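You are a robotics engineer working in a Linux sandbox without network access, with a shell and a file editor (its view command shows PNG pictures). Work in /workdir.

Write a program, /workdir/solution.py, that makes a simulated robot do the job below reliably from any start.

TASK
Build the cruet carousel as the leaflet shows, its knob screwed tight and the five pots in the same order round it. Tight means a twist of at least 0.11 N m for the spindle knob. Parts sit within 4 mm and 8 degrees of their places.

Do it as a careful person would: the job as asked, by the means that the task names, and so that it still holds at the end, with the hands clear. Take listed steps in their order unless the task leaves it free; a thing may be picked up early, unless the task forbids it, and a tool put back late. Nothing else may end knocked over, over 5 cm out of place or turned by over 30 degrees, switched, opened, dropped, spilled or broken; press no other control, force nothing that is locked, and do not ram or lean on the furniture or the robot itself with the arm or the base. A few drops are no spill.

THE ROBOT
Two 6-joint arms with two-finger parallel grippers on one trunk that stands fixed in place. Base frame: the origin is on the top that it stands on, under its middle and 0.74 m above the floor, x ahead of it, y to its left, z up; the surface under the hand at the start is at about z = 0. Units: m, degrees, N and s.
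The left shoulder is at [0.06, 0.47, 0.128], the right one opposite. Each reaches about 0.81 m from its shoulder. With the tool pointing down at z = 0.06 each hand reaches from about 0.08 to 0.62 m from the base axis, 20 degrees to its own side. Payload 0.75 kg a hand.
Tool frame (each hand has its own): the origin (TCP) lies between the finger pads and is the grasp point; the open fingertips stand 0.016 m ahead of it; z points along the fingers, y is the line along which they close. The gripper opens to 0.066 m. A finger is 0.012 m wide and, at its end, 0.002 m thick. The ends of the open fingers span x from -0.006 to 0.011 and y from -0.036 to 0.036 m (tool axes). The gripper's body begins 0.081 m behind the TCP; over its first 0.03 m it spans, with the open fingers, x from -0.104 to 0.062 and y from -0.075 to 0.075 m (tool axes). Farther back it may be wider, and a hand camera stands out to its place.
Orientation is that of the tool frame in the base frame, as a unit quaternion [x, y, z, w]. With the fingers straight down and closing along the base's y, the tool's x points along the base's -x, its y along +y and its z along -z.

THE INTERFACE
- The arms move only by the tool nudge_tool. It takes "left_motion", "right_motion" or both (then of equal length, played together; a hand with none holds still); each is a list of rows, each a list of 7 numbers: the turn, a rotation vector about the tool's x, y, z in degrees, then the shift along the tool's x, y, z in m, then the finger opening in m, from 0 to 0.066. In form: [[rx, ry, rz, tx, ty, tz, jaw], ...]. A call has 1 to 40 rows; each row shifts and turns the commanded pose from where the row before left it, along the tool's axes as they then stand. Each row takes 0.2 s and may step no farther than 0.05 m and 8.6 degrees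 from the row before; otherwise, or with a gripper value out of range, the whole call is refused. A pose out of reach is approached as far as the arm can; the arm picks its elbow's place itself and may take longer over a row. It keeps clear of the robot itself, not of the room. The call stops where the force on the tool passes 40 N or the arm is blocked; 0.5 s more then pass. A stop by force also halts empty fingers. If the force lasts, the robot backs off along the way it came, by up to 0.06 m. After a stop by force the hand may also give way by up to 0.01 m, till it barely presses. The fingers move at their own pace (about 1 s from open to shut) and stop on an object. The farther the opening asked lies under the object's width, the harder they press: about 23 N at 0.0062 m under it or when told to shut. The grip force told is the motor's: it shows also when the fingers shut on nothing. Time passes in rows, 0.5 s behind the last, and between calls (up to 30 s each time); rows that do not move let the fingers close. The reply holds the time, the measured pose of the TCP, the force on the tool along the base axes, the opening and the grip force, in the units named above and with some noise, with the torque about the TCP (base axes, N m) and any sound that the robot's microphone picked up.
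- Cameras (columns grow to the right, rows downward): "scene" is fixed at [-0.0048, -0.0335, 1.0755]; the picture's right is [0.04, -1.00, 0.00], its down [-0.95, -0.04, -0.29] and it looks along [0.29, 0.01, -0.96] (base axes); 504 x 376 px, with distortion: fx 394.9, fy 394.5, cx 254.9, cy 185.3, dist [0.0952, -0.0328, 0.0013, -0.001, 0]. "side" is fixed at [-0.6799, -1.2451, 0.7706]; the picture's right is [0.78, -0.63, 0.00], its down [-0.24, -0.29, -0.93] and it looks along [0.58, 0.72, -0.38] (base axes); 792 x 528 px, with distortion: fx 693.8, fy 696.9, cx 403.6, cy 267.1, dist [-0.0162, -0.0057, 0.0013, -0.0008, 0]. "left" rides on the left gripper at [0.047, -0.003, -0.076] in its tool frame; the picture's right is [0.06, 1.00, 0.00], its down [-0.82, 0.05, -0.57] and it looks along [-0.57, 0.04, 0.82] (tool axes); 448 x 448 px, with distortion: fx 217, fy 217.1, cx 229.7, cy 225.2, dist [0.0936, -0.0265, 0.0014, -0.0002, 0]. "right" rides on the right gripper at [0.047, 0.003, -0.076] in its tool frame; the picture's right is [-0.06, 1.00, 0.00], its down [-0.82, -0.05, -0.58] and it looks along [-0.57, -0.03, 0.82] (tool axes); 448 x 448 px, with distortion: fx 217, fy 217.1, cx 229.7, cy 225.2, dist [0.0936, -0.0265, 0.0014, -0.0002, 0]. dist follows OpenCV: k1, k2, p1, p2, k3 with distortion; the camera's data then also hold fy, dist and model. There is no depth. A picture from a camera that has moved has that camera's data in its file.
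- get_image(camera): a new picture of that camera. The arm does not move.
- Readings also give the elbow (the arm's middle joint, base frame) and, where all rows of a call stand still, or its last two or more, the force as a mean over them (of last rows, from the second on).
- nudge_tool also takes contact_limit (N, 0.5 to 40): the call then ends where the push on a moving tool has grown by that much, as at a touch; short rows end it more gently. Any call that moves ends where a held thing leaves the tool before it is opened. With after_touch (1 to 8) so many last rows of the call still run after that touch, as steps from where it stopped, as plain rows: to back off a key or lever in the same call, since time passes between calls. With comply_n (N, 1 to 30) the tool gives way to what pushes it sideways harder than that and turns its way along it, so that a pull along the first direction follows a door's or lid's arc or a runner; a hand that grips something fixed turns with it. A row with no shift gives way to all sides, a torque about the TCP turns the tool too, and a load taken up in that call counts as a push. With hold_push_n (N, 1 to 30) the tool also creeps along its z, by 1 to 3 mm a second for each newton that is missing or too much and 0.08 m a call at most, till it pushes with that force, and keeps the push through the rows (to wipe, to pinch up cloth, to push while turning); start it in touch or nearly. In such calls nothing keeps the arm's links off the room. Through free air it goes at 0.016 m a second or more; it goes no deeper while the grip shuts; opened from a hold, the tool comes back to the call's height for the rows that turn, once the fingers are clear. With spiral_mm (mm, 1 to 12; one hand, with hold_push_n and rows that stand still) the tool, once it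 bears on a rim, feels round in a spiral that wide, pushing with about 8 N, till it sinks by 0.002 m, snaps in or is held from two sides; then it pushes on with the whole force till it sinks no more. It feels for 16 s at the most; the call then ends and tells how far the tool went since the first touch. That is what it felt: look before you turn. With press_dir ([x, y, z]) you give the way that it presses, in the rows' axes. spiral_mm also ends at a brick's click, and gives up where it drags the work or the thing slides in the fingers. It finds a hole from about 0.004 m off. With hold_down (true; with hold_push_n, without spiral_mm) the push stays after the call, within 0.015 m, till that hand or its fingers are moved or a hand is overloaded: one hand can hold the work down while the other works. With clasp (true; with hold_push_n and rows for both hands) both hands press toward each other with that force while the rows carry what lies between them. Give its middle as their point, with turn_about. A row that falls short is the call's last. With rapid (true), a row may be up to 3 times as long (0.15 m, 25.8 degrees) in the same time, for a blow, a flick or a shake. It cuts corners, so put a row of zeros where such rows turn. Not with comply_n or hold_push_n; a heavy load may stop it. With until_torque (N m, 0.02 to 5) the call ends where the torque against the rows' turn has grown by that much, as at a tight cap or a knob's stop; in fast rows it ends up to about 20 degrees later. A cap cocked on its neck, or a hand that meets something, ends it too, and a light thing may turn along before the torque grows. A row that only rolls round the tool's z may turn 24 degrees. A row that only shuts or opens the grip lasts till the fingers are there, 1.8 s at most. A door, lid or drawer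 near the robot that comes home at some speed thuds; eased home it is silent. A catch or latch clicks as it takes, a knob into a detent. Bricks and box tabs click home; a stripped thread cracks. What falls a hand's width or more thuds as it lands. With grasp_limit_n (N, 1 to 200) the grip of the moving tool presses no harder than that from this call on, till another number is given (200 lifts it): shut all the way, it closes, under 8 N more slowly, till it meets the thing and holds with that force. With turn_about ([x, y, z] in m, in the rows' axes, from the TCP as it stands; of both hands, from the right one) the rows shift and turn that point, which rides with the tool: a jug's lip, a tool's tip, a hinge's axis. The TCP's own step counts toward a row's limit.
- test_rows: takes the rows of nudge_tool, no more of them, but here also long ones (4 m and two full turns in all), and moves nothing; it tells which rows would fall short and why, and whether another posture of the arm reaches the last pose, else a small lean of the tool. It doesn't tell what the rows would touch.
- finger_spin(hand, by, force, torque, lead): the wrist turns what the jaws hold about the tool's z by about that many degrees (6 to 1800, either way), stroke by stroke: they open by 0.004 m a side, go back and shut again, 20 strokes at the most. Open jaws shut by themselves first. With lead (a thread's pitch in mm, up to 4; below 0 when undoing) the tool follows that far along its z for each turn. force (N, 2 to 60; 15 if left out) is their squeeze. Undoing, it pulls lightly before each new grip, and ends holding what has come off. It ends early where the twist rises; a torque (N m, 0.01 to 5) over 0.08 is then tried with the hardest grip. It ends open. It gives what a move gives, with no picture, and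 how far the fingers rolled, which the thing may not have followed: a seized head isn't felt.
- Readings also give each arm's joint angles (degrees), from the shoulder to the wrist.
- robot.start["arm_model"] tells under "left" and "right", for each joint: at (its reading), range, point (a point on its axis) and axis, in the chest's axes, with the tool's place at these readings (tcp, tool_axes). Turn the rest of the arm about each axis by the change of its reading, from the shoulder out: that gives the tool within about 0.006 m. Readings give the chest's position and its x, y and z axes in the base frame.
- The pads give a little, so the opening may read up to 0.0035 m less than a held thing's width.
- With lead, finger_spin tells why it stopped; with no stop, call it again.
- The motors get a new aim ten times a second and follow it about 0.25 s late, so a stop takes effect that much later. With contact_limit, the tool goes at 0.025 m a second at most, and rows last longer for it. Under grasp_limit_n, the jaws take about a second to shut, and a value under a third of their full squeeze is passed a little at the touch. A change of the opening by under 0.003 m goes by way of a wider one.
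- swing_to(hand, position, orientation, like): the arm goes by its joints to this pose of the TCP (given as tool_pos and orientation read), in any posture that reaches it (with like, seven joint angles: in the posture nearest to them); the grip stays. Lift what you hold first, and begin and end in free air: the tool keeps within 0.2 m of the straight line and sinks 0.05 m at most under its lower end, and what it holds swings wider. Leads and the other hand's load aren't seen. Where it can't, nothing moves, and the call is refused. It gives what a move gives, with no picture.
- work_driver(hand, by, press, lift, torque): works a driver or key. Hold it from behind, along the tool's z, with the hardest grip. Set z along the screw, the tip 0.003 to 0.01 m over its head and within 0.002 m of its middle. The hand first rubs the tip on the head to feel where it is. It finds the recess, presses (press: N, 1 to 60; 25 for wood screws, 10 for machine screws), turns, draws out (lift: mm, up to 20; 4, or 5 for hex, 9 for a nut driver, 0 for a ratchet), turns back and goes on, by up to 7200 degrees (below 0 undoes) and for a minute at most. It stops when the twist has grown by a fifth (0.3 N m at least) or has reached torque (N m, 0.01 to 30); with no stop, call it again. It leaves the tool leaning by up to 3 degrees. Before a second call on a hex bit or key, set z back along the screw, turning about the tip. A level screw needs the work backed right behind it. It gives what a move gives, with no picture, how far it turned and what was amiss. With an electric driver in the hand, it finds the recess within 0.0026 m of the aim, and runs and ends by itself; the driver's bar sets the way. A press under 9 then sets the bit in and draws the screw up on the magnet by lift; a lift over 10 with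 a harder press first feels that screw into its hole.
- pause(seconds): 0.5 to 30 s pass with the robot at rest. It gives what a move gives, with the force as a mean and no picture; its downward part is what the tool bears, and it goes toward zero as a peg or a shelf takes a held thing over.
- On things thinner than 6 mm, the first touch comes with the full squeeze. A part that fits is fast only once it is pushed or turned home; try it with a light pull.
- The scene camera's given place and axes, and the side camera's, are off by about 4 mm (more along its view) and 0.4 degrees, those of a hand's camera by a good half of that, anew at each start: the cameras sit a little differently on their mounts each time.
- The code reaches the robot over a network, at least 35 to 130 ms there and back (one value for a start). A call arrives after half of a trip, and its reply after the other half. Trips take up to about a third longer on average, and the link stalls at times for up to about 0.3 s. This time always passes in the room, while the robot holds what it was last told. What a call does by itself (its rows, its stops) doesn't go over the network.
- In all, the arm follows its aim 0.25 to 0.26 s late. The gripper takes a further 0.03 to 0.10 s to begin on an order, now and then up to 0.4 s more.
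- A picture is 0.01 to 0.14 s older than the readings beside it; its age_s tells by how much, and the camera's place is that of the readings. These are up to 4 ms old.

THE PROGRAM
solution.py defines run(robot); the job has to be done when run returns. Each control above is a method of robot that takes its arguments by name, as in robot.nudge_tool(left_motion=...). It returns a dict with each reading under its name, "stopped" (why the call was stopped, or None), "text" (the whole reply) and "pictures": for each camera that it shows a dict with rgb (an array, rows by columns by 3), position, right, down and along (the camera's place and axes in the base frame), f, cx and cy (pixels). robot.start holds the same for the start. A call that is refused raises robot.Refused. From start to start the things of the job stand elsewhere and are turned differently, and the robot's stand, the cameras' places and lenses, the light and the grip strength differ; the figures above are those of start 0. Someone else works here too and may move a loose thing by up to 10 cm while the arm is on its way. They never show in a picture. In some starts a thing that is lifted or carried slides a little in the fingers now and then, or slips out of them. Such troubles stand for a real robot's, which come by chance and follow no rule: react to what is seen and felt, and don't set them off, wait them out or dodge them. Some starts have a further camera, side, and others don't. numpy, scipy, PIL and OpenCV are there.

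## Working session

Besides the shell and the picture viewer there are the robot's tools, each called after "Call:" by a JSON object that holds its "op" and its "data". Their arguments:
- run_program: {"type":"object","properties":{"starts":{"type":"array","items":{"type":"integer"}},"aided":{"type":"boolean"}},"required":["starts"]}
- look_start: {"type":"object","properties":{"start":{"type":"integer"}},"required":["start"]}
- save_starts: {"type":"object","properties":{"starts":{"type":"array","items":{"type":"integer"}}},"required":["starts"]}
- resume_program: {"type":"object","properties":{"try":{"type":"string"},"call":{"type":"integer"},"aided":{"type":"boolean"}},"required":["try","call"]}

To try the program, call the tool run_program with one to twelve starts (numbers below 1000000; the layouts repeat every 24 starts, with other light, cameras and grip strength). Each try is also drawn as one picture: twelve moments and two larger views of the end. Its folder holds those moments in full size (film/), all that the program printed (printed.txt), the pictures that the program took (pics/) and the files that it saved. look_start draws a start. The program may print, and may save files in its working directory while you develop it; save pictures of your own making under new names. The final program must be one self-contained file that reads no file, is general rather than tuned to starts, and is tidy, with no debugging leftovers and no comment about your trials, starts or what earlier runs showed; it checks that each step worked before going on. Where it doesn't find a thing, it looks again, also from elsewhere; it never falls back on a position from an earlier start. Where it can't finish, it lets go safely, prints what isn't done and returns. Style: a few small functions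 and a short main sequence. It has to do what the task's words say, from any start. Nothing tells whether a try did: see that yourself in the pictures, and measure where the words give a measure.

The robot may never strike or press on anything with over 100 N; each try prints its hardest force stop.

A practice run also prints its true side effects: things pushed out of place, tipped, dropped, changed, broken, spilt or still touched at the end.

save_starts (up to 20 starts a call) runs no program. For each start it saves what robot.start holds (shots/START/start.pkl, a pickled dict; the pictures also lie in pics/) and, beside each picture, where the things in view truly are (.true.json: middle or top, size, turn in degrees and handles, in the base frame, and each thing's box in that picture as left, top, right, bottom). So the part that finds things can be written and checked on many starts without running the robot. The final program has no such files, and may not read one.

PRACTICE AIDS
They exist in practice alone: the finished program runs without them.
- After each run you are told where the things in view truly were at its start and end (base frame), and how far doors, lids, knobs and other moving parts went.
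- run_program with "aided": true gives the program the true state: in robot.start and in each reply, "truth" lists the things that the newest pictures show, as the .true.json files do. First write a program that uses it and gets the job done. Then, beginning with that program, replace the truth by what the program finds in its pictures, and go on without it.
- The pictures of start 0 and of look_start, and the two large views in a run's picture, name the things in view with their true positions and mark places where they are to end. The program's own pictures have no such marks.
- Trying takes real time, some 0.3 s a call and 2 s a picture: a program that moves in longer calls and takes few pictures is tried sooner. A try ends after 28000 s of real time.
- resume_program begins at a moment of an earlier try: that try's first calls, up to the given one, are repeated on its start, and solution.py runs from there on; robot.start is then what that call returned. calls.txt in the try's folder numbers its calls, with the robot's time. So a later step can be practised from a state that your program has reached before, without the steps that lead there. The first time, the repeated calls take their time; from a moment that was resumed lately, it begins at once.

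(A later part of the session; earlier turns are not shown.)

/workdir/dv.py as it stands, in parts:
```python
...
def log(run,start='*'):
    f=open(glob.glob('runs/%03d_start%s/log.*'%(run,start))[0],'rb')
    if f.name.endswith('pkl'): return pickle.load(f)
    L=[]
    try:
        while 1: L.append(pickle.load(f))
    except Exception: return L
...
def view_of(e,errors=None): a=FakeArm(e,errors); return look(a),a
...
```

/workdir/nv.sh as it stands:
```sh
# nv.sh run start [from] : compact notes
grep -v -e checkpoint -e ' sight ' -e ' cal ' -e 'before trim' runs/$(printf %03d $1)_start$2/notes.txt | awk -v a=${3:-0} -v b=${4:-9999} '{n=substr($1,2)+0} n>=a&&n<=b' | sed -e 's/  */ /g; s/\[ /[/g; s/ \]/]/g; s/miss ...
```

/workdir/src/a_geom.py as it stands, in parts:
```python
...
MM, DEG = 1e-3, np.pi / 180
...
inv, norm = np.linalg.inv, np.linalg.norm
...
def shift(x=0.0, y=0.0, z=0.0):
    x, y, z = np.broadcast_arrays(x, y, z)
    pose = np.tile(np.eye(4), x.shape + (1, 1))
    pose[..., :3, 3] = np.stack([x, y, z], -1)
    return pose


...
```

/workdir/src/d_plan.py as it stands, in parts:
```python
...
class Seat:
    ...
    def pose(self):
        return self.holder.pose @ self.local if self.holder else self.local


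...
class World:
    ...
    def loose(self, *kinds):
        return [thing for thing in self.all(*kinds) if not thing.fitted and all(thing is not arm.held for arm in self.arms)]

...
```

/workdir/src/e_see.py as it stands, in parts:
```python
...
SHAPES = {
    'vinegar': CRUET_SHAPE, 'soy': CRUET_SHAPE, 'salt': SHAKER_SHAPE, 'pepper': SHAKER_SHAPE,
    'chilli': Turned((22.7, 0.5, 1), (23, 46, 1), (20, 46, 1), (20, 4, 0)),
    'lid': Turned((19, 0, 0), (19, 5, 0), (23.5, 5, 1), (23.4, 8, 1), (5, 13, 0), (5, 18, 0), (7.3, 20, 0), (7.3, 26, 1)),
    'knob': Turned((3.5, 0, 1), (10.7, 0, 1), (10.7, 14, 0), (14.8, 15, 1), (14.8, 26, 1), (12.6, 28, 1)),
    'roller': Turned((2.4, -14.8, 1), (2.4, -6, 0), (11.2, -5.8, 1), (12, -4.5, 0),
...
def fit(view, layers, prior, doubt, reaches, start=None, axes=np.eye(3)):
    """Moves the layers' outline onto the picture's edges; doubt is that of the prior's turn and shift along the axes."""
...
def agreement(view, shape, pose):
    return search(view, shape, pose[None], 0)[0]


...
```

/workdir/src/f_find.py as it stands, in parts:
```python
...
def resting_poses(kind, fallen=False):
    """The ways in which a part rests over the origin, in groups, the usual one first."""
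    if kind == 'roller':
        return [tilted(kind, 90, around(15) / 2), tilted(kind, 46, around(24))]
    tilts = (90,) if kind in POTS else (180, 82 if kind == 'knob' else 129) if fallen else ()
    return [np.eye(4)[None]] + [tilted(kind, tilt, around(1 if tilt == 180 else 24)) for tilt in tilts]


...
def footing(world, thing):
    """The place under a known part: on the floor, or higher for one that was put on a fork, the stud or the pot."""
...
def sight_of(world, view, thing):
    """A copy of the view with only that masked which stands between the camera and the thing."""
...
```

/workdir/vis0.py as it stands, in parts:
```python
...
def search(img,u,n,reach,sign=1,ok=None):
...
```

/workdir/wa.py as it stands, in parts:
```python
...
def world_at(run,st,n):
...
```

```bash
cd /workdir; cat > t67.py <<'E'
from wa import *
import wa
for st in map(int,sys.argv[1:]):
    L=log(31,st); wa.log=lambda *a:L; d={e['n']:e for e in L}
    for l in open('runs/031_start%d/notes.txt'%st):
        t=l.split()
        if t[1]=='choice' and t[2] in ('knob','lid'):
          kind=t[2]
          for n in (int(t[0][1:]),int(t[0][1:])+2)+((506,508) if st==167 and int(t[0][1:])>460 else ()):
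            if d[n]['name']!='get_image': continue
            w=world_at(31,st,n); whole,a=view_of(d[n]); th=min(w.loose(kind),key=lambda x:norm(x.middle-whole.pose[:3,3])); v=sight_of(w,whole,th)
            out=[]
            for poses in resting_poses(kind,True):
                _,p=search(v,SHAPES[kind],shift(*footing(w,th))@poses,0.014)
                tilt,h=(6*DEG,3*MM) if abs(p[2,2])<0.8 else (0.3*DEG,MM)
                p=fit(v,[SHAPES[kind]],p,[tilt,tilt,10*DEG,.01,.01,h],(4,2,1.5)).pose; out.append(agreement(v,SHAPES[kind],p))
            s=whole.pose[:3,3]-th.middle
            print(st,n,kind,np.array(out),'slant %.0f'%(np.arccos(s[2]/norm(s))/DEG),'WRONG' if max(out[1]-.04,out[2]-.08)>out[0] else '',flush=True)
E
(python t67.py 145 147 152 153 154 155 > a.log &); python t67.py 156 158 159 163 166 167 > b.log; sleep 3; cat a.log b.log | sort -k3,3 -s
```

```text
145 206 knob [0.89 0.6  0.4 ] slant 8 
145 208 knob [0.83 0.55 0.43] slant 17 
147 210 knob [0.82 0.59 0.44] slant 18 
147 212 knob [0.69 0.48 0.51] slant 26 
152 264 knob [0.92 0.66 0.42] slant 8 
152 266 knob [0.9  0.62 0.42] slant 16 
153 173 knob [0.81 0.63 0.34] slant 9 
153 175 knob [0.78 0.6  0.29] slant 17 
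154 211 knob [0.91 0.62 0.33] slant 7 
154 213 knob [0.87 0.52 0.27] slant 16 
155 211 knob [0.89 0.52 0.4 ] slant 17 
155 213 knob [0.85 0.52 0.5 ] slant 16 
156 193 knob [0.77 0.49 0.47] slant 28 
156 195 knob [0.78 0.55 0.45] slant 27 
158 257 knob [0.95 0.64 0.25] slant 7 
158 259 knob [0.91 0.63 0.35] slant 16 
159 190 knob [0.94 0.72 0.36] slant 8 
159 192 knob [0.85 0.51 0.59] slant 26 
163 189 knob [0.93 0.62 0.21] slant 3 
163 191 knob [0.94 0.59 0.41] slant 2 
166 196 knob [0.92 0.6  0.33] slant 3 
166 198 knob [0.9  0.67 0.25] slant 11 
167 214 knob [0.9  0.59 0.27] slant 7 
167 216 knob [0.9  0.6  0.45] slant 17 
145 379 lid [0.78 0.6  0.87] slant 8 WRONG
145 381 lid [0.81 0.56 0.81] slant 7 
147 378 lid [0.82 0.58 0.8 ] slant 16 
147 380 lid [0.81 0.65 0.77] slant 25 
152 448 lid [0.9  0.74 0.72] slant 8 
152 450 lid [0.82 0.53 0.53] slant 7 
153 383 lid [0.85 0.72 0.78] slant 35 
153 390 lid [0.86 0.72 0.86] slant 18 
153 392 lid [0.83 0.72 0.66] slant 35 
154 383 lid [0.84 0.57 0.91] slant 8 
154 385 lid [0.83 0.76 0.57] slant 33 
155 410 lid [0.79 0.67 0.79] slant 18 
155 412 lid [0.56 0.55 0.42] slant 44 
156 376 lid [0.87 0.5  0.54] slant 9 
156 378 lid [0.85 0.67 0.52] slant 44 
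158 429 lid [0.86 0.64 0.84] slant 17 
158 431 lid [0.85 0.69 0.64] slant 33 
159 359 lid [0.87 0.57 0.89] slant 9 
159 361 lid [0.83 0.53 0.65] slant 17 
163 355 lid [0.85 0.74 0.93] slant 8 WRONG
163 357 lid [0.77 0.6  0.49] slant 43 
166 373 lid [0.87 0.68 0.64] slant 7 
166 375 lid [0.83 0.62 0.75] slant 15 
167 403 lid [0.85 0.75 0.84] slant 18 
167 405 lid [0.84 0.69 0.7 ] slant 24 
167 436 lid [0.83 0.76 0.85] slant 18 
167 438 lid [0.82 0.7  0.77] slant 24 
167 471 lid [0.81 0.61 0.77] slant 8 
167 473 lid [0.84 0.69 0.86] slant 24 
167 506 lid [0.77 0.86 0.7 ] slant 7 WRONG
167 508 lid [0.78 0.86 0.72] slant 7 WRONG
```

```bash
cd /workdir; sh nv.sh 31 152 205 262; grep ' twist ' runs/031_start152/notes.txt; echo; for s in 153 155 163; do grep -B1 'TROUBLE the platter' runs/031_start$s/notes.txt | cut -c1-120; done; echo; sh nv.sh 31 145 116 134; grep -h -e ' end ' runs/03[01]_*/notes.txt | grep -v checkpoint | sed 's/  */ /g'
```

```text
#206 pick error [-0.11 0.08 -0.67][0.49 0.49 -0.28]
#207 width 0.031
#209 held platter 0.3839 508 [2.47 -1.28 3.14][-0.09 -0.72 -0.55]
#211 hover error [-0.25 0.01 0.37][0.13 0.41 -2.77]
#212 touch [0.02 0.02 0.23][0.18 0.87 44.72]
#213 STOPPED nudge_tool stopped in row 2 (right hand): it sank and bears again, or is held from two sides; the commanded pose is now the measured one
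#213 end [-0.47 0.16 0.02][-0.19 -0.47 30.51]
#214 TROUBLE the base is not where it was
#217 held platter 0.3453 501 [-0.42 2.93 7.84][-2.67 -2.05 -1.03]
#221 hover error [2.07 1.01 -1.58][-0.79 0.53 3.07]
#222 put error [1.77 -0.69 -0.45][1.8 4.71 5.57]
#223 put again [1.5 -0.55 -0.22][0.79 4.36 3.4]
#225 held platter 0.2761 518 [-0.17 -0.13 9.16][-1.53 0.56 1.06]
#229 hover error [1.18 0.57 -1.02][-0.5 -0.88 3.47]
#230 put error [1.54 -0.57 -0.57][1.59 4.65 5.11]
#231 put again [1.44 -0.43 -0.48][0.91 4.84 2.83]
#238 refit base 0.6452 544 [0.38 0.04 0.88][-1.06 -1.03 -0.32]
#241 refit platter 0.9475 610 [-1.26 0.09 11.68][-0.36 0.73 -1.31]
#243 refit base 0.6402 503 [-0.04 0.27 -0.77][0.19 0.52 -0.02]
#243 seated roller 0.4874 [1.05 1.44 5.34][-0.46 0.37 0.02] 5.632
#243 seated roller 0.3915 [1.64 -0.25 1.59][-0.82 0.17 -0.1] 2.296
#243 seated roller 0.3726 [0.26 -0.63 8.27][-1.07 -0.07 0.03] 8.296
#243 seated roller 0.4856 [-1.92 -1.97 -4.24][0.09 0.15 -0.1] 5.056
#243 seated roller 0.4562 [0.29 -0.04 2.77][-0.27 -0.93 0.06] 2.787
#243 seated roller 0.27 [0.07 -0.49 -24.96][3.34 0.86 -0.04] 24.97
#245 refit base 0.6463 574 [0.07 0.04 -0.18][0.77 -2.04 -1.12]
#245 seated roller 0.4326 [1. -3.08 -1.39][0.74 -1.28 -0.15] 3.517
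#247 refit platter 0.9577 615 [0.01 -0.12 0.09][-0.47 -0.96 -0.88]
#247 choice platter right 0.605 0.032 0 True
#249 refit platter 0.9239 736 [0.42 -0.09 -0.26][0.64 -0.45 -0.24]
#249 pick change [0. 0. -0.26][0.63 -0.47 0.]
#251 pick error [0.13 -0.02 -0.35][-0.15 0.48 0.11]
#252 width 0.0316
#254 held platter 0.6901 568 [0.24 0.91 -0.07][-0.65 0.17 0.56]
#255 hover error [-0.07 0.11 0.6][0.03 -0.12 -2.31]
#256 touch [0.02 0.09 -0.07][0.22 0.28 43.77]
#257 STOPPED nudge_tool stopped in row 2 (right hand): it sank and bears again, or is held from two sides; the commanded pose is now the measured one
#257 end [0.56 0.47 1.35][0.9 5.34 -4.79]
#262 refit platter 0.95 580 [-0.52 -0.05 -22.89][-0.7 2.53 -0.52]
#354 twist 0.02997 [0.06, 0.05, 0.09, 0.03, 0.05, 0.04, 0.06, 0.04, 0.06, 0.05, 0.04, 0.1, 0.05, 0.05, 0.01, 0.06, 0.01, 0.04, 0.06, 0.06, 0.07, 0.13, 0.15, 0.15, 0.13, 0.18, 0.18]

#334 refit platter 0.4939 245 [ 0.26 -0.24 -1.37][-0.68  0.99 -0.65]
#334 TROUBLE the platter is not where it was
--
#368 refit platter 1 37 [-0.02  0.03 -0.87][-0.7   0.85 -0.34]
#368 TROUBLE the platter is not where it was
#435 refit platter 0.9643 28 [-0.04 -0.06 -0.63][-0.78 -0.66 -0.14]
#435 TROUBLE the platter is not where it was
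#344 refit platter 0.8077 26 [-0.04 -0.03 -0.23][-1.01  0.6  -0.31]
#344 TROUBLE the platter is not where it was

#117 choice roller left 6.671 0.011 7.501 False
#119 pick change [0.02 -0.01 1.45][-0.18 0.94 0.02]
#121 pick error [-0.42 -0.1 0.38][0.3 0.42 1.27]
#122 width 0
#124 TROUBLE the grip on the roller did not take
#126 choice roller left 8.616 0.024 0.0895 True
#128 pick change [0.06 -0.01 -1.51][0.03 0.43 -0.35]
#130 pick error [-0.07 -0.21 -0.16][0.24 0.76 1.24]
#131 width 0.0227
#133 held roller 0.5121 [-0. 0.44 0.86][-1.21 0.19 0.99]
#133 refit base 0.7438 281 [1.05 -1.06 0.42][0.71 -0.52 0.39]
#134 hover error [-0.19 -0.07 -0.09][-0.06 0.9 -1.51]
#188 end [ 2.09 -1.32 0.13][ 0.96 1.77 -1.52]
#210 end [ 2.12 -1.21 -0.04][1.95 3.01 0.58]
#232 end [ 2.8 -1.42 -2.83][-1.34 -0.71 -0.12]
#164 end [ 2.96 -1.22 -0.12][ 4.55 6.96 -1.34]
#206 end [ 1.49 -0.49 0.26][-0.32 -0.58 29.36]
#243 end [ 2.79 -1.59 0.68][ 2.83 6.27 -5.61]
#206 end [ 2.2 -0.85 -0.42][1.06 1.55 1.33]
#211 end [ 1.25 -0.49 0.08][ 0.56 -0.35 5.89]
#181 end [ 2.82 -0.68 -1.99][ 1.3 -1.06 2.55]
#198 end [-0.08 0.24 0.05][-1.43 0.23 0.52]
#206 end [ 3.15 -1.27 0.24][ 0.93 3.78 -2.23]
#199 end [1.01 0.18 0.03][ 1.11 -1.43 -0.16]
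#202 end [ 0.07 0. -2.34][ 0.36 1.05 -1.41]
#213 end [-0.47 0.16 0.02][-0.19 -0.47 30.51]
#257 end [0.56 0.47 1.35][ 0.9 5.34 -4.79]
#166 end [ 2.72 -1.03 0.11][ 0.76 6.48 -3.79]
#204 end [ 1.8 -0.86 -0.4 ][ 3.68 5.52 -1.49]
#203 end [ 2.02 -0.69 -0.47][2.18 3.11 0.68]
#185 end [ 1.44 -0.89 -4.1 ][ 0.78 1.42 -2.58]
#250 end [ 2.3 -0.6 -0.62][ 3.55 3.7 -1.98]
#183 end [ 3. -2.34 0.8 ][ 0.88 3.46 -4.93]
#182 end [ 1.87 -1.12 0.48][2.01 0.53 0.8 ]
#189 end [-0.66 -0.09 -2.43][ 1.19 1.24 -0.77]
#207 end [ 0.41 -0.25 -0.37][ 2.83 -0.36 0.83]
```

```bash
cd /workdir; ls; wc -l src/*.py; cat build.sh; cat m9.py; cat final.py
```

```text
a.log
b.log
build.sh
cands.pkl
devarm.py
dv.py
e1.py
e2.py
e3.py
e4.py
e5.py
ev.py
final.py
full.pkl
kin.py
lop0.pkl
lop1.pkl
m1.py
m2.py
m3.py
m4.py
m5.py
m6.py
m7.py
m8.py
m9.py
mock.py
nv.sh
obs.pkl
old
p1.py
pics
rect.py
runs
shots
solution.py
src
start0
t1.py
t10.py
t11.py
t12.py
t13.py
t14.py
t15.py
t16.py
t17.py
t18.py
t19.py
t2.py
t20.py
t21.py
t22.py
t23.py
t24.py
t25.py
t26.py
t27.py
t28.py
t29.py
t3.py
t30.py
t31.py
t32.py
t33.py
t34.py
t35.py
t36.py
t37.py
t38.py
t39.py
t4.py
t40.py
t41.py
t42.py
t43.py
t44.py
t45.py
t46.py
t47.py
t48.py
t49.py
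t5.py
t50.py
t51.py
t52.py
t53.py
t53_0.log
t53_1.log
t54.py
t55.py
t56.py
t57.py
t58.py
t59.py
t6.py
t60.py
t61.py
t62.py
t63.py
t64.py
t64a.log
t64b.log
t65.py
t66.py
t67.py
t7.py
t8.py
t9.py
t_plan.py
t_plan2.py
undefined.py
util.py
v
vis0.py
wa.py
zoom.py
   139 src/a_geom.py
   169 src/b_parts.py
   188 src/c_arm.py
   388 src/d_plan.py
   374 src/e_see.py
   304 src/f_find.py
   267 src/g_look.py
   382 src/h_job.py
    57 src/x_log.py
    53 src/y_aided.py
  2321 total
cat src/[a-w]_*.py src/x_log.py "$@" > solution.py && python -c "import ast;ast.parse(open('solution.py').read())"
real_run, world_init = run, World.__init__
def spied_init(self, robot): world_init(self, robot); robot.world = self
World.__init__ = spied_init
def run(robot):
    try: real_run(Spy(robot))
    except Exception: traceback.print_exc()
import glob, re, ast
s = ''.join(open(f).read() for f in sorted(glob.glob('src/[a-w]_*.py')))
s = ''.join(l for l in s.splitlines(True) if not re.match(r'\s*(note|checkpoint|probe)\(', l))
ast.parse(s); open('solution.py', 'w').write(s); print(len(s.splitlines()), 'lines')
```

```bash
cd /workdir; cat src/g_look.py
```

```text
# ---------------------------------------------------------------- looking

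class Lost(Failed):
    """The base or the platter is not where it was."""

    def __init__(self, thing):
        super().__init__(f'the {thing.kind} is not where it was')
        self.thing = thing


def scene_view(world):
    """Parks the arms and takes the scene camera's picture."""
    for arm in world.arms:
        park(world, arm)
    picture = world.robot.get_image(camera='scene')['pictures']['scene']
    view = View(picture, camera_pose(picture))
    view.hide_solids(world.stand)
    for arm in world.arms:
        centres, radii = robot_balls(arm.shoulder, arm.q, WIDE)
        view.hide_balls(centres, radii + 0.012)
    return view


def look_at(world, arm, place, range_, near=None, slant=None):
    park(world, world.other(arm))
    arm.jaw = WIDE
    travel(world, arm, viewpoint(world, arm, place, range_, arm.q if near is None else near, slant))
    return look(arm)


def find_holder(world, kind, height):
    """The pose of the base or the platter, by the scene camera or else by a hand's camera from high up."""
    for arm in [None, None] + world.arms:
        view = look_at(world, arm, (0.3, arm.shoulder[Y] / 5, 0), 0.42) if arm else scene_view(world)
        view.hide(apply(world.one('leaflet').pose, sheet(3)))
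        pose = find_disc(view, kind, height)
        if pose is not None:
            return pose
    raise Failed(f'the {kind} was not found')


def survey(world):
    """Draws the hands in and finds the big things."""
    for arm in world.arms:
        travel(world, arm, np.r_[arm.q[0], PARKED[1:]])
    view = scene_view(world)
    world.things = [Thing('leaflet', find_leaflet(view))]
    view.hide(apply(world.one('leaflet').pose, sheet(3)))
    world.corner = np.array([find_edge(view, axis, world.corner[axis]) for axis in (X, Y)])
    world.things += [Thing(kind, find_holder(world, kind, height)) for kind, height in (('base', 0), ('platter', 5 * MM))]
    view.hide_solids(world.one('platter').solids)
    world.things += map(Thing, TRAYS, find_trays(view))
    note('survey', world.corner, [(t.kind, t.pose[:2, 3] / MM, round(heading(t.pose) / DEG)) for t in world.things])


def sight_base(world, arm, near, range_):
    """Looks at the base from near the given posture and refines the arm's errors; False if the view does not fit."""
    base = world.one('base')
    view = look_at(world, arm, base.pose[:3, 3] + 0.02 * UP, range_, near)
    rough = len(arm.sightings) < 2
    found = fit_base(view, base.pose, (4 if rough else 2) * DEG, (10 if rough else 5) * MM, 0.06 if rough else 0.02)
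    note('sight', arm.side, found.support, found.count, difference(found.pose, base.pose))
    if not found.good:
        return False
    spread = inv(found.information + np.eye(6)) + np.diag([0.15 * DEG] * 3 + [0.5 * MM] * 3) ** 2
    sighting = arm.read, camera_pose(view.picture), inv(view.pose) @ found.pose, np.linalg.cholesky(inv(spread)).T
    return calibrate(arm, base, arm.sightings + [sighting])


def learn_errors(world, arm):
    """Views of the base from several sides tell what the arm's readings are off by, if it stands still meanwhile."""
    base, way = world.one('base'), np.sign(arm.shoulder[Y])
    views = (60, 0, 0.28), (85, 100 * way, 0.22), (45, 20 * way, 0.2), (85, -100 * way, 0.22)
    for _ in range(4):
        arm.sightings, arm.errors, place = [], 0 * arm.errors, base.pose
        x, y, _ = place[:3, 3] - arm.shoulder
        good = sum(sight_base(world, arm, np.array([np.arctan2(y, x) / DEG, 25, 55, 0, wrist, roll]) * DEG, range_)
                   for wrist, roll, range_ in views)
        base.pose = find_holder(world, 'base', 0)
        if good >= 3 and apart(base.pose, place) < 4 * MM:
            return
    raise Failed(f"the {arm.side} hand's camera does not find the base")


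def refit(world, view, holder):
    """Fits the base or the platter near where it was; if that works, it is moved there with all that is fitted to it."""
    view = view.copy()
    view.hide_solids([solid for thing in world.all(*POTS, 'knob') for solid in thing.solids if thing.fitted], 3)
    found = FITTERS[holder.kind](view, holder.pose, 1 * DEG, 3 * MM, 0.016)
    note('refit', holder.kind, found.support, found.count, difference(found.pose, holder.pose))
    if found.good:
        world.slide(holder, level(found.pose, holder.pose[Z, 3]))
    return found


def track(world, view, holder):
    found = refit(world, view, holder)
    if not found.good:
        raise Lost(holder)
    return found.pose


def refind(world, holder):
    """Finds the base or the platter after it was lost; what is fitted to it tells how it is turned."""
    pose = find_holder(world, holder.kind, holder.pose[Z, 3])
    if apart(pose, holder.pose) > 0.012:
        world.slide(holder, shift(*(pose - holder.pose)[:2, 3]) @ holder.pose)
    view = look_at(world, world.nearest_arm(holder.middle), holder.middle, 0.28)
    track(world, view, holder)
    parts = [thing for thing in world.all(*POTS, 'roller') if thing.fitted and thing.seat.holder is holder]
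    turns = holder.pose @ rot(Z, around(6 if holder.kind == 'base' else 5))
    scores = [sum(search(view, SHAPES[part.kind], pose @ part.seat.local[None], 3 * MM)[0] for part in parts) for pose in turns]
    world.move(holder, turns[np.argmax(scores)])


def confirm(world, view, thing, trusted=False):
    """Brings the thing and all round it up to date from a close view."""
    for holder in world.holders:
        rim = view.pixels(apply(holder.pose, lathe((100, 10))))
        if holder is thing:
            track(world, view, holder)
        elif view.shows(rim).mean() > 0.6 and norm(holder.middle - view.pose[:3, 3]) < 0.3:
            if refit(world, view, holder).support < 0.3:
                raise Lost(holder)
    if thing not in scan(world, view, thing if trusted else None) + world.holders:
        world.things, world.missed = [other for other in world.things if other is not thing], thing
        raise Failed(f'the {thing.kind} is not where it was')


def unseen_places(world):
    """A grid of the places where a small part may lie."""
    places = TABLE[on_table(world, TABLE, 0.06)][world.chance.integers(100)::101]
    places[:, Z] = floor_at(world, places)
    solids = world.stand + world.one('leaflet').solids
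    return places[np.min([distance(solid, places) for solid in solids], 0) > 0.025]


def sweep(world, kinds, range_):
    """Looks over the table, onward from where the hand is, till no part of these kinds is missing."""
    places, arm = unseen_places(world), max(world.arms, key=lambda arm: travel_between(arm.q, PARKED))
    last = arm.tool[:3, 3]
    while len(places) and world.missing(kinds):
        crowd = np.sum(norm(places - places[:, None], axis=2) < 0.15, 1)
        last = places[np.argmax(crowd - 30 * norm(places - last, axis=1) - 25 * (places[:, Y] * arm.shoulder[Y] < 0))]
        places, arm = places[norm(places - last, axis=1) > 0.06], world.nearest_arm(last)
        try:
            view = look_at(world, arm, last, range_)
        except Failed:
            continue
        covered = view.shows(view.pixels(places[:, None] + lathe((25, 0), (25, 50), count=5))).all(1)
        places = places[~covered | (norm(places - view.pose[:3, 3], axis=1) > range_ + 0.07)]
        scan(world, view)
        note('sweep', arm.side, last, len(places), 'missing', world.missing(kinds))


def search_for(world, kind):
    """Looks for parts of that kind: round the last place of one, at parts that may have been mistaken, then everywhere."""
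    if world.missed and world.missed.kind == kind:
        place, world.missed = world.missed.middle, None
        scan(world, look_at(world, world.nearest_arm(place), place, 0.3))
    for thing in world.loose(*PAINTS):
        if world.missing([kind]) and len(world.loose(thing.kind)) > world.wanted(thing.kind):
            scan(world, look_at(world, world.nearest_arm(thing.middle), thing.middle, 0.19))
    for range_ in (0.32, 0.25, 0.29):
        if not world.loose(kind):
            sweep(world, [kind], range_)
            world.troubled.add(kind)
    if not world.loose(kind):
        raise Stuck(f'no loose {kind} was found')


def fit_held(view, arm):
    """The pose of the held part, which may have slid or swung between the fingers."""
    tool, pose, axes = arm.tool, arm.tool @ arm.in_hand, arm.tool[:3, :3]
    if arm.held.kind == 'platter':
        found = fit(view, PLATTER, pose, [4 * DEG] * 3 + [3 * MM] * 3, (12, 8, 6, 4, 3, 2, 2))
        note('held platter', found.support, found.count, difference(found.pose, pose))
        return found.pose if found.good else pose
    shape, best, pot = SHAPES[arm.held.kind], (0.25, pose), arm.held.kind in POTS
    unlikely = 0.03 if pot else 0.012       # for each degree; a pot hangs from its grip and seldom swings
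    for slid in (0, 12, 24, 36) if pot else (0, 8):
        for swing in (0, 6, -6, 12, -12, 20, -20, 30, -30):
            prior = shift(z=-slid * MM) @ tool @ rot(Y, swing * DEG) @ arm.in_hand
            _, start = search(view, shape, prior[None], 0.01, axes.T[[X, Z]])
            found = fit(view, [shape], prior, np.r_[[1.5 * DEG] * 3, 3 * MM, 1 * MM, 4 * MM], (4, 3, 2, 1.5), start, axes).pose
            score = agreement(view, shape, found) - unlikely * min(abs(swing), 15) - 0.05 * (slid > 0)
            best = max(best, (score, found), key=lambda pair: pair[0])
        if best[0] > 0.4:
            break
    note('held', arm.held.kind, best[0], difference(inv(tool) @ best[1], arm.in_hand))
    return best[1]


def fit_near(view, shape, starts, reach, tilt):
    """The score and the pose of the shape, begun from the best of the poses."""
    _, start = search(view, shape, starts, reach)
    pose = fit(view, [shape], start, [tilt, tilt, 10 * DEG, 6 * MM, 6 * MM, 1 * MM], (4, 2, 1.5)).pose
    return agreement(view, shape, pose), pose


def fit_seated(view, thing, askew=False):
    """The score and the pose of a part that lies in or near its seat; with askew, of a pot with one edge on its ring."""
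    shape, seat = copy(SHAPES[thing.kind]), thing.seat.pose
    if thing.kind == 'roller':
        starts = shift(*seat[:3, 3]) @ rot(Z, np.array([0, -15, 15, -30, 30]) * DEG) @ shift(*-seat[:3, 3]) @ seat
        return fit_near(view, shape, starts, 0.01, 3 * DEG)
    if thing.kind not in POTS:
        return fit_near(view, shape, seat[None], 0.01, 3 * DEG)
    shape.rims = shape.rims[1:]         # the ring hides the foot
    if askew:
        return fit_near(view, shape, seat @ rot(Z, around(12)) @ shift(-6 * MM, 0, 5 * MM) @ rot(Y, 13 * DEG), 0.006, 1.5 * DEG)
    return fit_near(view, shape, seat[None], 0.012, 0.7 * DEG)


def check_hold(world, arm, holder):
    """Looks at the held part and at the thing that is to take it."""
    view = look(arm)
    arm.in_hand = inv(arm.tool) @ fit_held(view, arm)
    if holder and arm.held.kind != 'platter':
        view.hide(apply(arm.tool, arm.load), 5)
        track(world, view, world.holders[0])
        if holder.kind == 'chilli':
            score, pose = fit_seated(view, holder)
            note('chilli', score, difference(pose, holder.pose))
            if score > 0.3:
                holder.pose = shift(*(pose @ shift(z=0.046))[:2, 3], holder.pose[Z, 3])


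def sits(view, thing, closely):
    """Whether the part shows in its seat; notes the pose that it shows in."""
    (score, pose), seat = fit_seated(view, thing), thing.seat.pose
    if closely and thing.kind in POTS:
        rival, askew = fit_seated(view, thing, askew=True)
        note('askew', score, rival, difference(askew, seat))
        if rival > score + 0.05 - 30 * max(apart(pose, seat) - 2 * MM, 0):
            score, pose = rival, askew
    tilt, thing.pose = norm(turn_between(pose[:3, Z], seat[:3, Z])), pose
    note('seated', thing.kind, score, difference(pose, seat), tilt / DEG)
    within, tilted = (4 * MM, 12 * DEG) if thing.kind == 'roller' else (5 * MM, 5.5 * DEG)
    return score > PAINTS[thing.kind].sure - 0.12 and apart(pose, seat) < within and tilt < tilted


def check_seat(world, arm, thing):
    """Looks closely at a fitted part; if it does not sit in its place, it counts as loose again."""
    view = look_at(world, arm, thing.seat.pose[:3, 3] + 0.02 * UP * (thing.kind != 'roller'),
                   0.27 if thing.kind == 'platter' else 0.2, slant=28 * DEG if thing.kind in POTS else None)
    holder = track(world, view, world.holders[0])
    if thing.kind == 'platter' and (holder - thing.pose)[Z, 3] > 5.5 * MM:
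        thing.seat = None
        raise Stuck('the platter does not lie down on the rollers')
    if thing.kind != 'platter' and not sits(view, thing, closely=True):
        thing.seat = None
    if world.wanted('roller'):
        scan(world, view)
    if not thing.fitted:
        raise Failed(f'the {thing.kind} does not sit in its place')


def check_seats(world, arm, kinds):
    """Looks at all fitted parts of these kinds at once, and again at each that seems out of place."""
    things = [thing for thing in world.all(*kinds) if thing.fitted]
    view = look_at(world, arm, np.mean([thing.seat.pose[:3, 3] for thing in things], 0) + 0.01 * UP, 0.27)
    track(world, view, world.holders[0])
    for thing in [thing for thing in things if not sits(view, thing, closely=False)]:
        check_seat(world, arm, thing)
```

```bash
cd /workdir; cat src/h_job.py
```

```text
# ---------------------------------------------------------------- handling

NEAR = 0.025
THREAD = 2160 * DEG     # the knob's turn from the top of the stud to its seat
PITCH = 1 * MM
STROKE = 145 * DEG      # the wrist turns so far to either side
KNOB_OPENING = 0.047
TIGHT = 0.16            # N m; well over the 0.11 asked for, since the reading is rough


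def reach_for(arm, goal):
    """Brings the open hand from above to the pose of a grip."""
    near = tool_at(arm.shoulder, arm.reaching(goal @ shift(z=-NEAR)))
    arm.follow(arm.line(near))
    arm.trim(near, 2.5 * MM)
    limit = np.interp(arm.q[2] / DEG, (55, 75), (36, 20))       # friction shows the more, the straighter the elbow
    arm.follow(arm.line(goal), touching=True, contact_limit=float(limit))
    note('pick error', difference(arm.tool, goal))


def pick(world, choice):
    arm, grip, thing = choice.arm, choice.grip, choice.thing
    arm.jaw = grip.opening
    travel(world, arm, arm.reaching(choice.pick @ shift(z=-BACK_OFF)))
    confirm(world, look(arm), thing, trusted=True)
    picks = turned_poses(thing.kind, thing.pose) @ grip.pose
    changes = difference(picks, choice.pick)
    best = np.argmin(norm(changes[:, :3], axis=1))
    note('pick change', changes[best])
    if norm(changes[best, :3]) > 15 * DEG or norm(changes[best, 3:]) > 0.009:
        raise Failed(f'the {thing.kind} has been moved')
    reach_for(arm, picks[best])
    if (arm.tool - picks[best])[Z, 3] > 3.5 * MM:       # the fingertips may stand on the table
        arm.follow(arm.line(shift(z=1 * MM) @ arm.tool), touching=True)
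    arm.set_jaw(0)
    note('width', arm.width)
    if not -4 * MM < arm.width - grip.width < 2.5 * MM:
        let_go(arm, grip.opening)
        raise Failed(f'the grip on the {thing.kind} did not take')
    in_hand = inv(arm.tool) @ thing.pose
    arm.carry(thing, shift(y=-in_hand[Y, 3]) @ in_hand)


def let_go(arm, opening):
    """Opens the fingers and draws the hand back along them."""
    if arm.held:
        arm.held.pose = arm.tool @ arm.in_hand
    arm.set_jaw(opening)
    arm.carry(None)
    arm.follow(arm.line(arm.tool @ shift(z=-BACK_OFF), 0.02))


def lookout(world, arm, goal):
    """A posture above the goal; if there is room, to one side, so that the held part does not hide its seat."""
    aside = np.array([0] if arm.held.kind == 'platter' else [0.035, 0.018, 0])
    height = hover_height(arm.held.kind) + (0.032 if arm.held.kind in POTS else 0.016)
    poses = shift(*-np.outer(goal[:2, X], aside), height) @ goal
    q = joints_for(arm.shoulder, poses, stretch=True)
    room = world.gaps(arm, q, arm.width, arm.load) - norm(tool_at(arm.shoulder, q) - poses, axis=(1, 2))
    return q[np.argmax(np.minimum(np.nan_to_num(room, nan=-9), 0.008) + aside / 100)]


def bring_over(world, arm, seats):
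    """Lifts the held part, brings it over one of the seats and looks at both. Gives the tool's pose for the seat."""
    thing, goal = arm.held, None
    lift = arm.line(shift(z=0.03) @ arm.tool)
    for _ in range(4):
        planned, grip = goal, Grip(inv(arm.in_hand), arm.width + 2 * MM, WIDE, 0, (0, 3, 6, 9))
        cost, seat, goal = best_put(world, arm, thing, grip, seats, planned)
        if not np.isfinite(cost):
            raise Failed(f'the {thing.kind} does not go to its place as it is held')
        if planned is not None and np.all(np.abs(difference(goal, planned)) < [0.2] * 3 + [0.012] * 3):
            hover = shift(z=hover_height(thing.kind)) @ goal
            arm.follow(arm.line(hover, 0.008))
            note('before trim', difference(arm.tool, hover))
            if (arm.tool - hover)[Z, 3] < 7 * MM:       # else the part has slid and stands on something
                arm.trim(goal, 1 * MM)
                note('hover error', difference(arm.tool, hover))
                return goal
            lift = arm.line(shift(z=0.03) @ arm.tool)
        travel(world, arm, lookout(world, arm, goal), lift)
        lift, seats = lift[:0], [seat]
        check_hold(world, arm, seat.holder)
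    raise Failed(f'the {thing.kind} or its place keeps moving')


def set_down(world, arm, goal):
    """Lowers the held part; gives by how much it stays too high."""
    arm.follow(arm.line(shift(z=-1 * MM) @ goal, 0.008), touching=True)
    note('put error', difference(arm.tool, goal))
    if (arm.tool - goal)[Z, 3] > 3 * MM:
        arm.follow(arm.line(shift(z=-3 * MM) @ goal, 0.004), touching=True)
        note('put again', difference(arm.tool, goal))
    return (arm.tool - goal)[Z, 3]


def put(world, arm, seats):
    """Takes the held part to one of the seats and lets it go; where it does not go down, it is aimed anew."""
    for allowed in (3 * MM, 3.5 * MM, 7 * MM):
        if set_down(world, arm, bring_over(world, arm, seats)) < allowed:
            return release(arm)
    raise Failed(f'the {arm.held.kind} does not go down into its place')


def slide_on(world, arm, seats):
    """Lowers the platter down the spindle; where it hangs, it feels for the bore."""
    goal = bring_over(world, arm, seats)
    arm.follow(arm.line(shift(z=0.044) @ goal, 0.005), touching=True)
    note('touch', difference(arm.tool, goal))
    arm.press(5, spiral_mm=3)
    note('end', difference(arm.tool, goal))
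    if (arm.tool - goal)[Z, 3] > 0.012:
        arm.follow(arm.line(shift(z=hover_height('platter')) @ goal, 0.008))
        raise Lost(world.one('base'))
    release(arm)


def set_on_stud(world, arm, seats):
    """Lowers the knob onto the stud; where it hangs, it feels for the bore."""
    if set_down(world, arm, bring_over(world, arm, seats)) > 2.5 * MM:
        arm.press(5, spiral_mm=3)
    release(arm)


def find_knob(world, view, knob):
    """Finds the knob on its stud, and with it the carousel's place."""
    pose = shift(z=-min(world.screwed, THREAD) / (2 * np.pi) * PITCH) @ knob.seat.pose
    score, found = fit_near(view, SHAPES['knob'], pose[None], 0.012, 1 * DEG)
    note('knob', score, difference(found, pose))
    if score < 0.4:
        knob.troubles += 1
        if knob.troubles > 3 and world.screwed < STROKE:
            knob.seat = None
        raise Lost(world.one('platter'))
    world.slide(knob.seat.holder, shift(*(found - pose)[:2, 3]) @ knob.seat.holder.pose)


def knob_grip(arm, knob, tool):
    """The pose nearest to the tool's for turning the knob from above; it leans only at the end of the arm's reach."""
    place = knob.seat.pose[:3, 3] + 21 * MM * UP
    outward = (place - arm.shoulder) * (1, 1, 0)
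    lean = np.clip((norm(outward) - 0.53) / HAND, 0, 0.15)
    pose = moved(tool, np.r_[turn_between(tool[:3, Z], lean * outward / norm(outward) - UP), 0, 0, 0])
    pose[:3, 3] = place
    return pose


def reach_knob(world, knob):
    """Brings an open hand round the knob on its stud. Gives that arm."""
    arm = world.nearest_arm(knob.middle)
    x, y, _ = knob.middle - arm.shoulder
    goal, arm.jaw = knob_grip(arm, knob, rot(Z, np.arctan2(y, x)) @ DOWN), KNOB_OPENING
    park(world, world.other(arm))
    travel(world, arm, arm.reaching(goal @ shift(z=-BACK_OFF)))
    view = look(arm)
    refit(world, view, knob.seat.holder)
    find_knob(world, view, knob)
    reach_for(arm, knob_grip(arm, knob, goal))
    arm.relax()
    return arm


def regrip(world, arm, knob):
    """Turns the open hand back, centres it on the knob and shuts it."""
    arm.restore_aim()
    arm.roll(-STROKE - arm.q[5], 23 * DEG)
    find_knob(world, look(arm), knob)
    goal = knob_grip(arm, knob, arm.tool)
    for _ in range(3):
        miss = difference(goal, arm.tool)
        if norm(miss[:3]) > 2 * DEG or norm(miss[3:]) > 4 * MM:
            arm.follow(arm.line(goal), touching=True)
            arm.relax()
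    arm.trim(goal, 1 * MM)
    note('centred', difference(arm.tool, goal))
    arm.set_jaw(0)
    return arm.width > 0.023


def twist(arm):
    return -np.dot(arm.reply[arm.side + '_torque'], arm.tool[:3, Z])


def twist_tight(arm, idle):
    """Turns on slowly while the knob resists; True once the twist is high enough."""
    twists = []
    while arm.q[5] < STROKE + 15 * DEG and (len(twists) < 4 or 0.03 < np.mean(twists[-4:]) < TIGHT):
        arm.roll(2.5 * DEG, 3 * DEG)
        twists.append(twist(arm) - idle)
    note('twist', idle, list(np.round(twists, 2).tolist()))
    return len(twists) >= 4 and np.mean(twists[-4:]) >= TIGHT


def tighten(world, knob):
    """Screws the knob down stroke by stroke. A high twist before the thread's end counts only if the next grip finds it too."""
    arm, idle, resisted = reach_knob(world, knob), [0.04], False
    for _ in range(16):
        if not regrip(world, arm, knob):
            break
        start, near_end = arm.q[5], world.screwed + 2 * STROKE > THREAD - 60 * DEG
        stopped = resisted or arm.roll(STROKE - start, 10 * DEG, until_torque=0.05 if near_end else 0.1)['stopped']
        note('stroke', arm.q[5] / DEG, twist(arm), arm.width, (arm.tool[:3, 3] - knob.pose[:3, 3]) / MM, world.screwed / DEG)
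        if not stopped:
            idle.append(twist(arm))
        resisted, before = bool(stopped) and twist_tight(arm, np.median(idle)), resisted
        world.screwed += arm.q[5] - start
        world.tight = resisted and (before or world.screwed > 0.95 * THREAD)
        arm.set_jaw(KNOB_OPENING)
        if world.tight:
            knob.seat.local = shift(z=-THREAD / (2 * np.pi) * PITCH) @ knob.seat.local
            break
    let_go(arm, KNOB_OPENING)
    knob.pose = knob.seat.pose
    if not world.tight:
        raise Lost(world.one('platter'))


def release(arm):
    let_go(arm, min(arm.width + 0.013, WIDE))


def free_hand(world, arm):
    """After trouble: sets aside what the hand still holds, or notes that it has fallen."""
    thing = arm.held
    if thing:
        arm.set_jaw(0)
    if thing and arm.width < 2 * MM:
        place = (arm.tool @ arm.in_hand)[:3, 3] * (1, 1, 0)
        arm.carry(None)
        thing.pose = shift(*place + floor_at(world, place) * UP) @ resting_poses(thing.kind)[0][0]
    elif thing:
        back = [Seat(None, thing.pose)] * int(apart(thing.pose, world.one('base').pose) > 0.14)
        put(world, arm, back if thing.kind == 'platter' else back + free_spots(world, thing))


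# ---------------------------------------------------------------- the job

STEPS = 'roller', 'platter', 'knob', 'vinegar', 'soy', 'pepper', 'salt', 'chilli', 'lid'      # the leaflet's order
FITTING = {'platter': slide_on, 'knob': set_on_stud}
COVERS = {'platter': 'roller', 'lid': 'chilli'}      # what a part hides is checked once more before it goes on
SETBACKS = 30           # so much trouble in all ends the work
PATIENCE = 2400         # and so do so many seconds


def seats_for(world, thing):
    """The free seats for a part; the farther from the arm that brings the rollers, the sooner a fork is taken."""
    kind, base, platter, shoulder = thing.kind, world.one('base'), world.one('platter'), shift(*SHOULDER['left'])
    if kind == 'roller':
        seats = [seat for seat in fork_seats(base)
                 if not any(other is not thing and apart(other.pose, seat.pose) < 0.03 for other in world.all('roller'))]
        if not seats:
            raise Failed('no fork is free')
        farthest = max(apart(seat.pose, shoulder) for seat in seats)
        return [replace(seat, cost=40 * (farthest - apart(seat.pose, shoulder))) for seat in seats]
    if kind in POTS:
        return [Seat(platter, rot(Z, -around(5)[POTS.index(kind)]) @ first_ring(world).local)]
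    holder, height = {'platter': (base, PLATTER_HEIGHT), 'knob': (platter, STUD_HEIGHT - PLATTER_HEIGHT),
                      'lid': (world.fitted('chilli'), LID_HEIGHT)}[kind]
    return [Seat(holder, shift(z=height * MM))]


def first_ring(world):
    """The vinegar's ring. The cruets come first, so they get the rings farthest from the arm that brings the pots."""
    rings = ring_seats(world.one('platter'))
    for k, kind in enumerate(POTS):
        if world.fitted(kind):
            return Seat(None, rot(Z, around(5)[k]) @ world.fitted(kind).seat.local)
    reach = np.array([apart(ring.pose, shift(*SHOULDER['left'])) for ring in rings])
    return rings[np.argmax(reach + np.roll(reach, -1))]


def next_part(world, kind):
    """The loose part of that kind to work on: one that lies on the base, else one that is surely there."""
    if not world.loose(kind):
        search_for(world, kind)
    return min(world.loose(kind), key=lambda thing: (
        thing.troubles, apart(thing.pose, world.one('base').pose) > 0.1, -min(thing.sightings, 2), thing.pose[Y, 3]))


def advance(world, thing):
    """Makes one move toward fitting the part: to its seat, to a better place, or of what is in its way."""
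    if thing.troubles:
        confirm(world, look_at(world, world.nearest_arm(thing.middle), thing.middle, 0.24), thing)
    rough = next_move(world, thing, seats_for(world, thing))
    if thing.kind in COVERS:
        check_seats(world, rough.arm, [COVERS[thing.kind]])
    near = joints_for(rough.arm.shoulder, rough.pick)
    confirm(world, look_at(world, rough.arm, rough.thing.middle, 0.26 if thing.kind == 'platter' else 0.19, near), rough.thing)
    seats = seats_for(world, thing)
    choice = next_move(world, thing, seats)
    note('choice', choice.thing.kind, choice.arm.side, choice.cost, choice.grip.width, np.arccos(-choice.pick[Z, Z]) / DEG, choice.seat in seats)
    if (choice.arm, choice.thing) != (rough.arm, rough.thing):
        return
    pick(world, choice)
    if choice.seat not in seats:
        return put(world, choice.arm, [choice.seat])
    FITTING.get(thing.kind, put)(world, choice.arm, [choice.seat])
    thing.seat, thing.pose = choice.seat, choice.seat.pose
    check_seat(world, choice.arm, thing)
    if not world.wanted(thing.kind):
        world.things = [other for other in world.things if other not in world.loose(thing.kind)]


def get_bearings(world):
    """Finds the things and learns the arms' errors; where that goes wrong, it begins anew."""
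    for tries_left in (2, 1, 0):
        try:
            survey(world)
            for arm in world.arms[::-1]:
                learn_errors(world, arm)
            return sweep(world, PAINTS, 0.32)
        except (Failed, world.robot.Refused):
            note('TROUBLE at first', traceback.format_exc()[-300:])
            if not tries_left:
                raise


def steps_left(world):
    return [kind for kind in STEPS if world.wanted(kind) or kind == 'knob' and not world.tight]


def assemble(world):
    """Works on the first step that is not done, till a last look shows that all are."""
    setbacks, lost = 0, None
    while world.clock < PATIENCE:
        to_do, thing = steps_left(world), None
        checkpoint(world, '%d_%s' % (Spy.calls, (to_do + ['end'])[0]))
        try:
            for arm in world.arms:
                free_hand(world, arm)
            if lost:
                refind(world, lost)
                lost = None
            if not to_do:
                return check_seats(world, world.arms[0], POTS[:-1] + ('lid',))
            if world.wanted(to_do[0]):
                thing = next_part(world, to_do[0])
                advance(world, thing)
            else:
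                tighten(world, world.fitted('knob'))
        except (Failed, world.robot.Refused) as trouble:
            note('TROUBLE', trouble)
            setbacks, lost = setbacks + 1, getattr(trouble, 'thing', lost)
            if thing:
                thing.troubles += 1
                world.troubled.add(thing.kind)
            if setbacks > SETBACKS or isinstance(trouble, Stuck):
                raise
    raise Failed('the work does not get on')


def lay_down(world, arm):
    """Sets aside what the hand still holds; failing that, lowers it where it is and lets go."""
    try:
        free_hand(world, arm)
    except Failed:
        if arm.held:
            for _ in range(3):
                arm.press(3)
            release(arm)


def stand_clear(world):
    for arm in world.arms:
        try:
            lay_down(world, arm)
            park(world, arm)
        except (Failed, world.robot.Refused) as trouble:
            print(f'The {arm.side} arm is not parked: {trouble}.')


def run(robot):
    world = World(robot)
    try:
        get_bearings(world)
        assemble(world)
        print('The carousel is built.')
    except (Failed, robot.Refused) as trouble:
        print(f"Giving up: {trouble}. Not done: {', '.join(steps_left(world)) or 'the last check'}.")
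    stand_clear(world)
```

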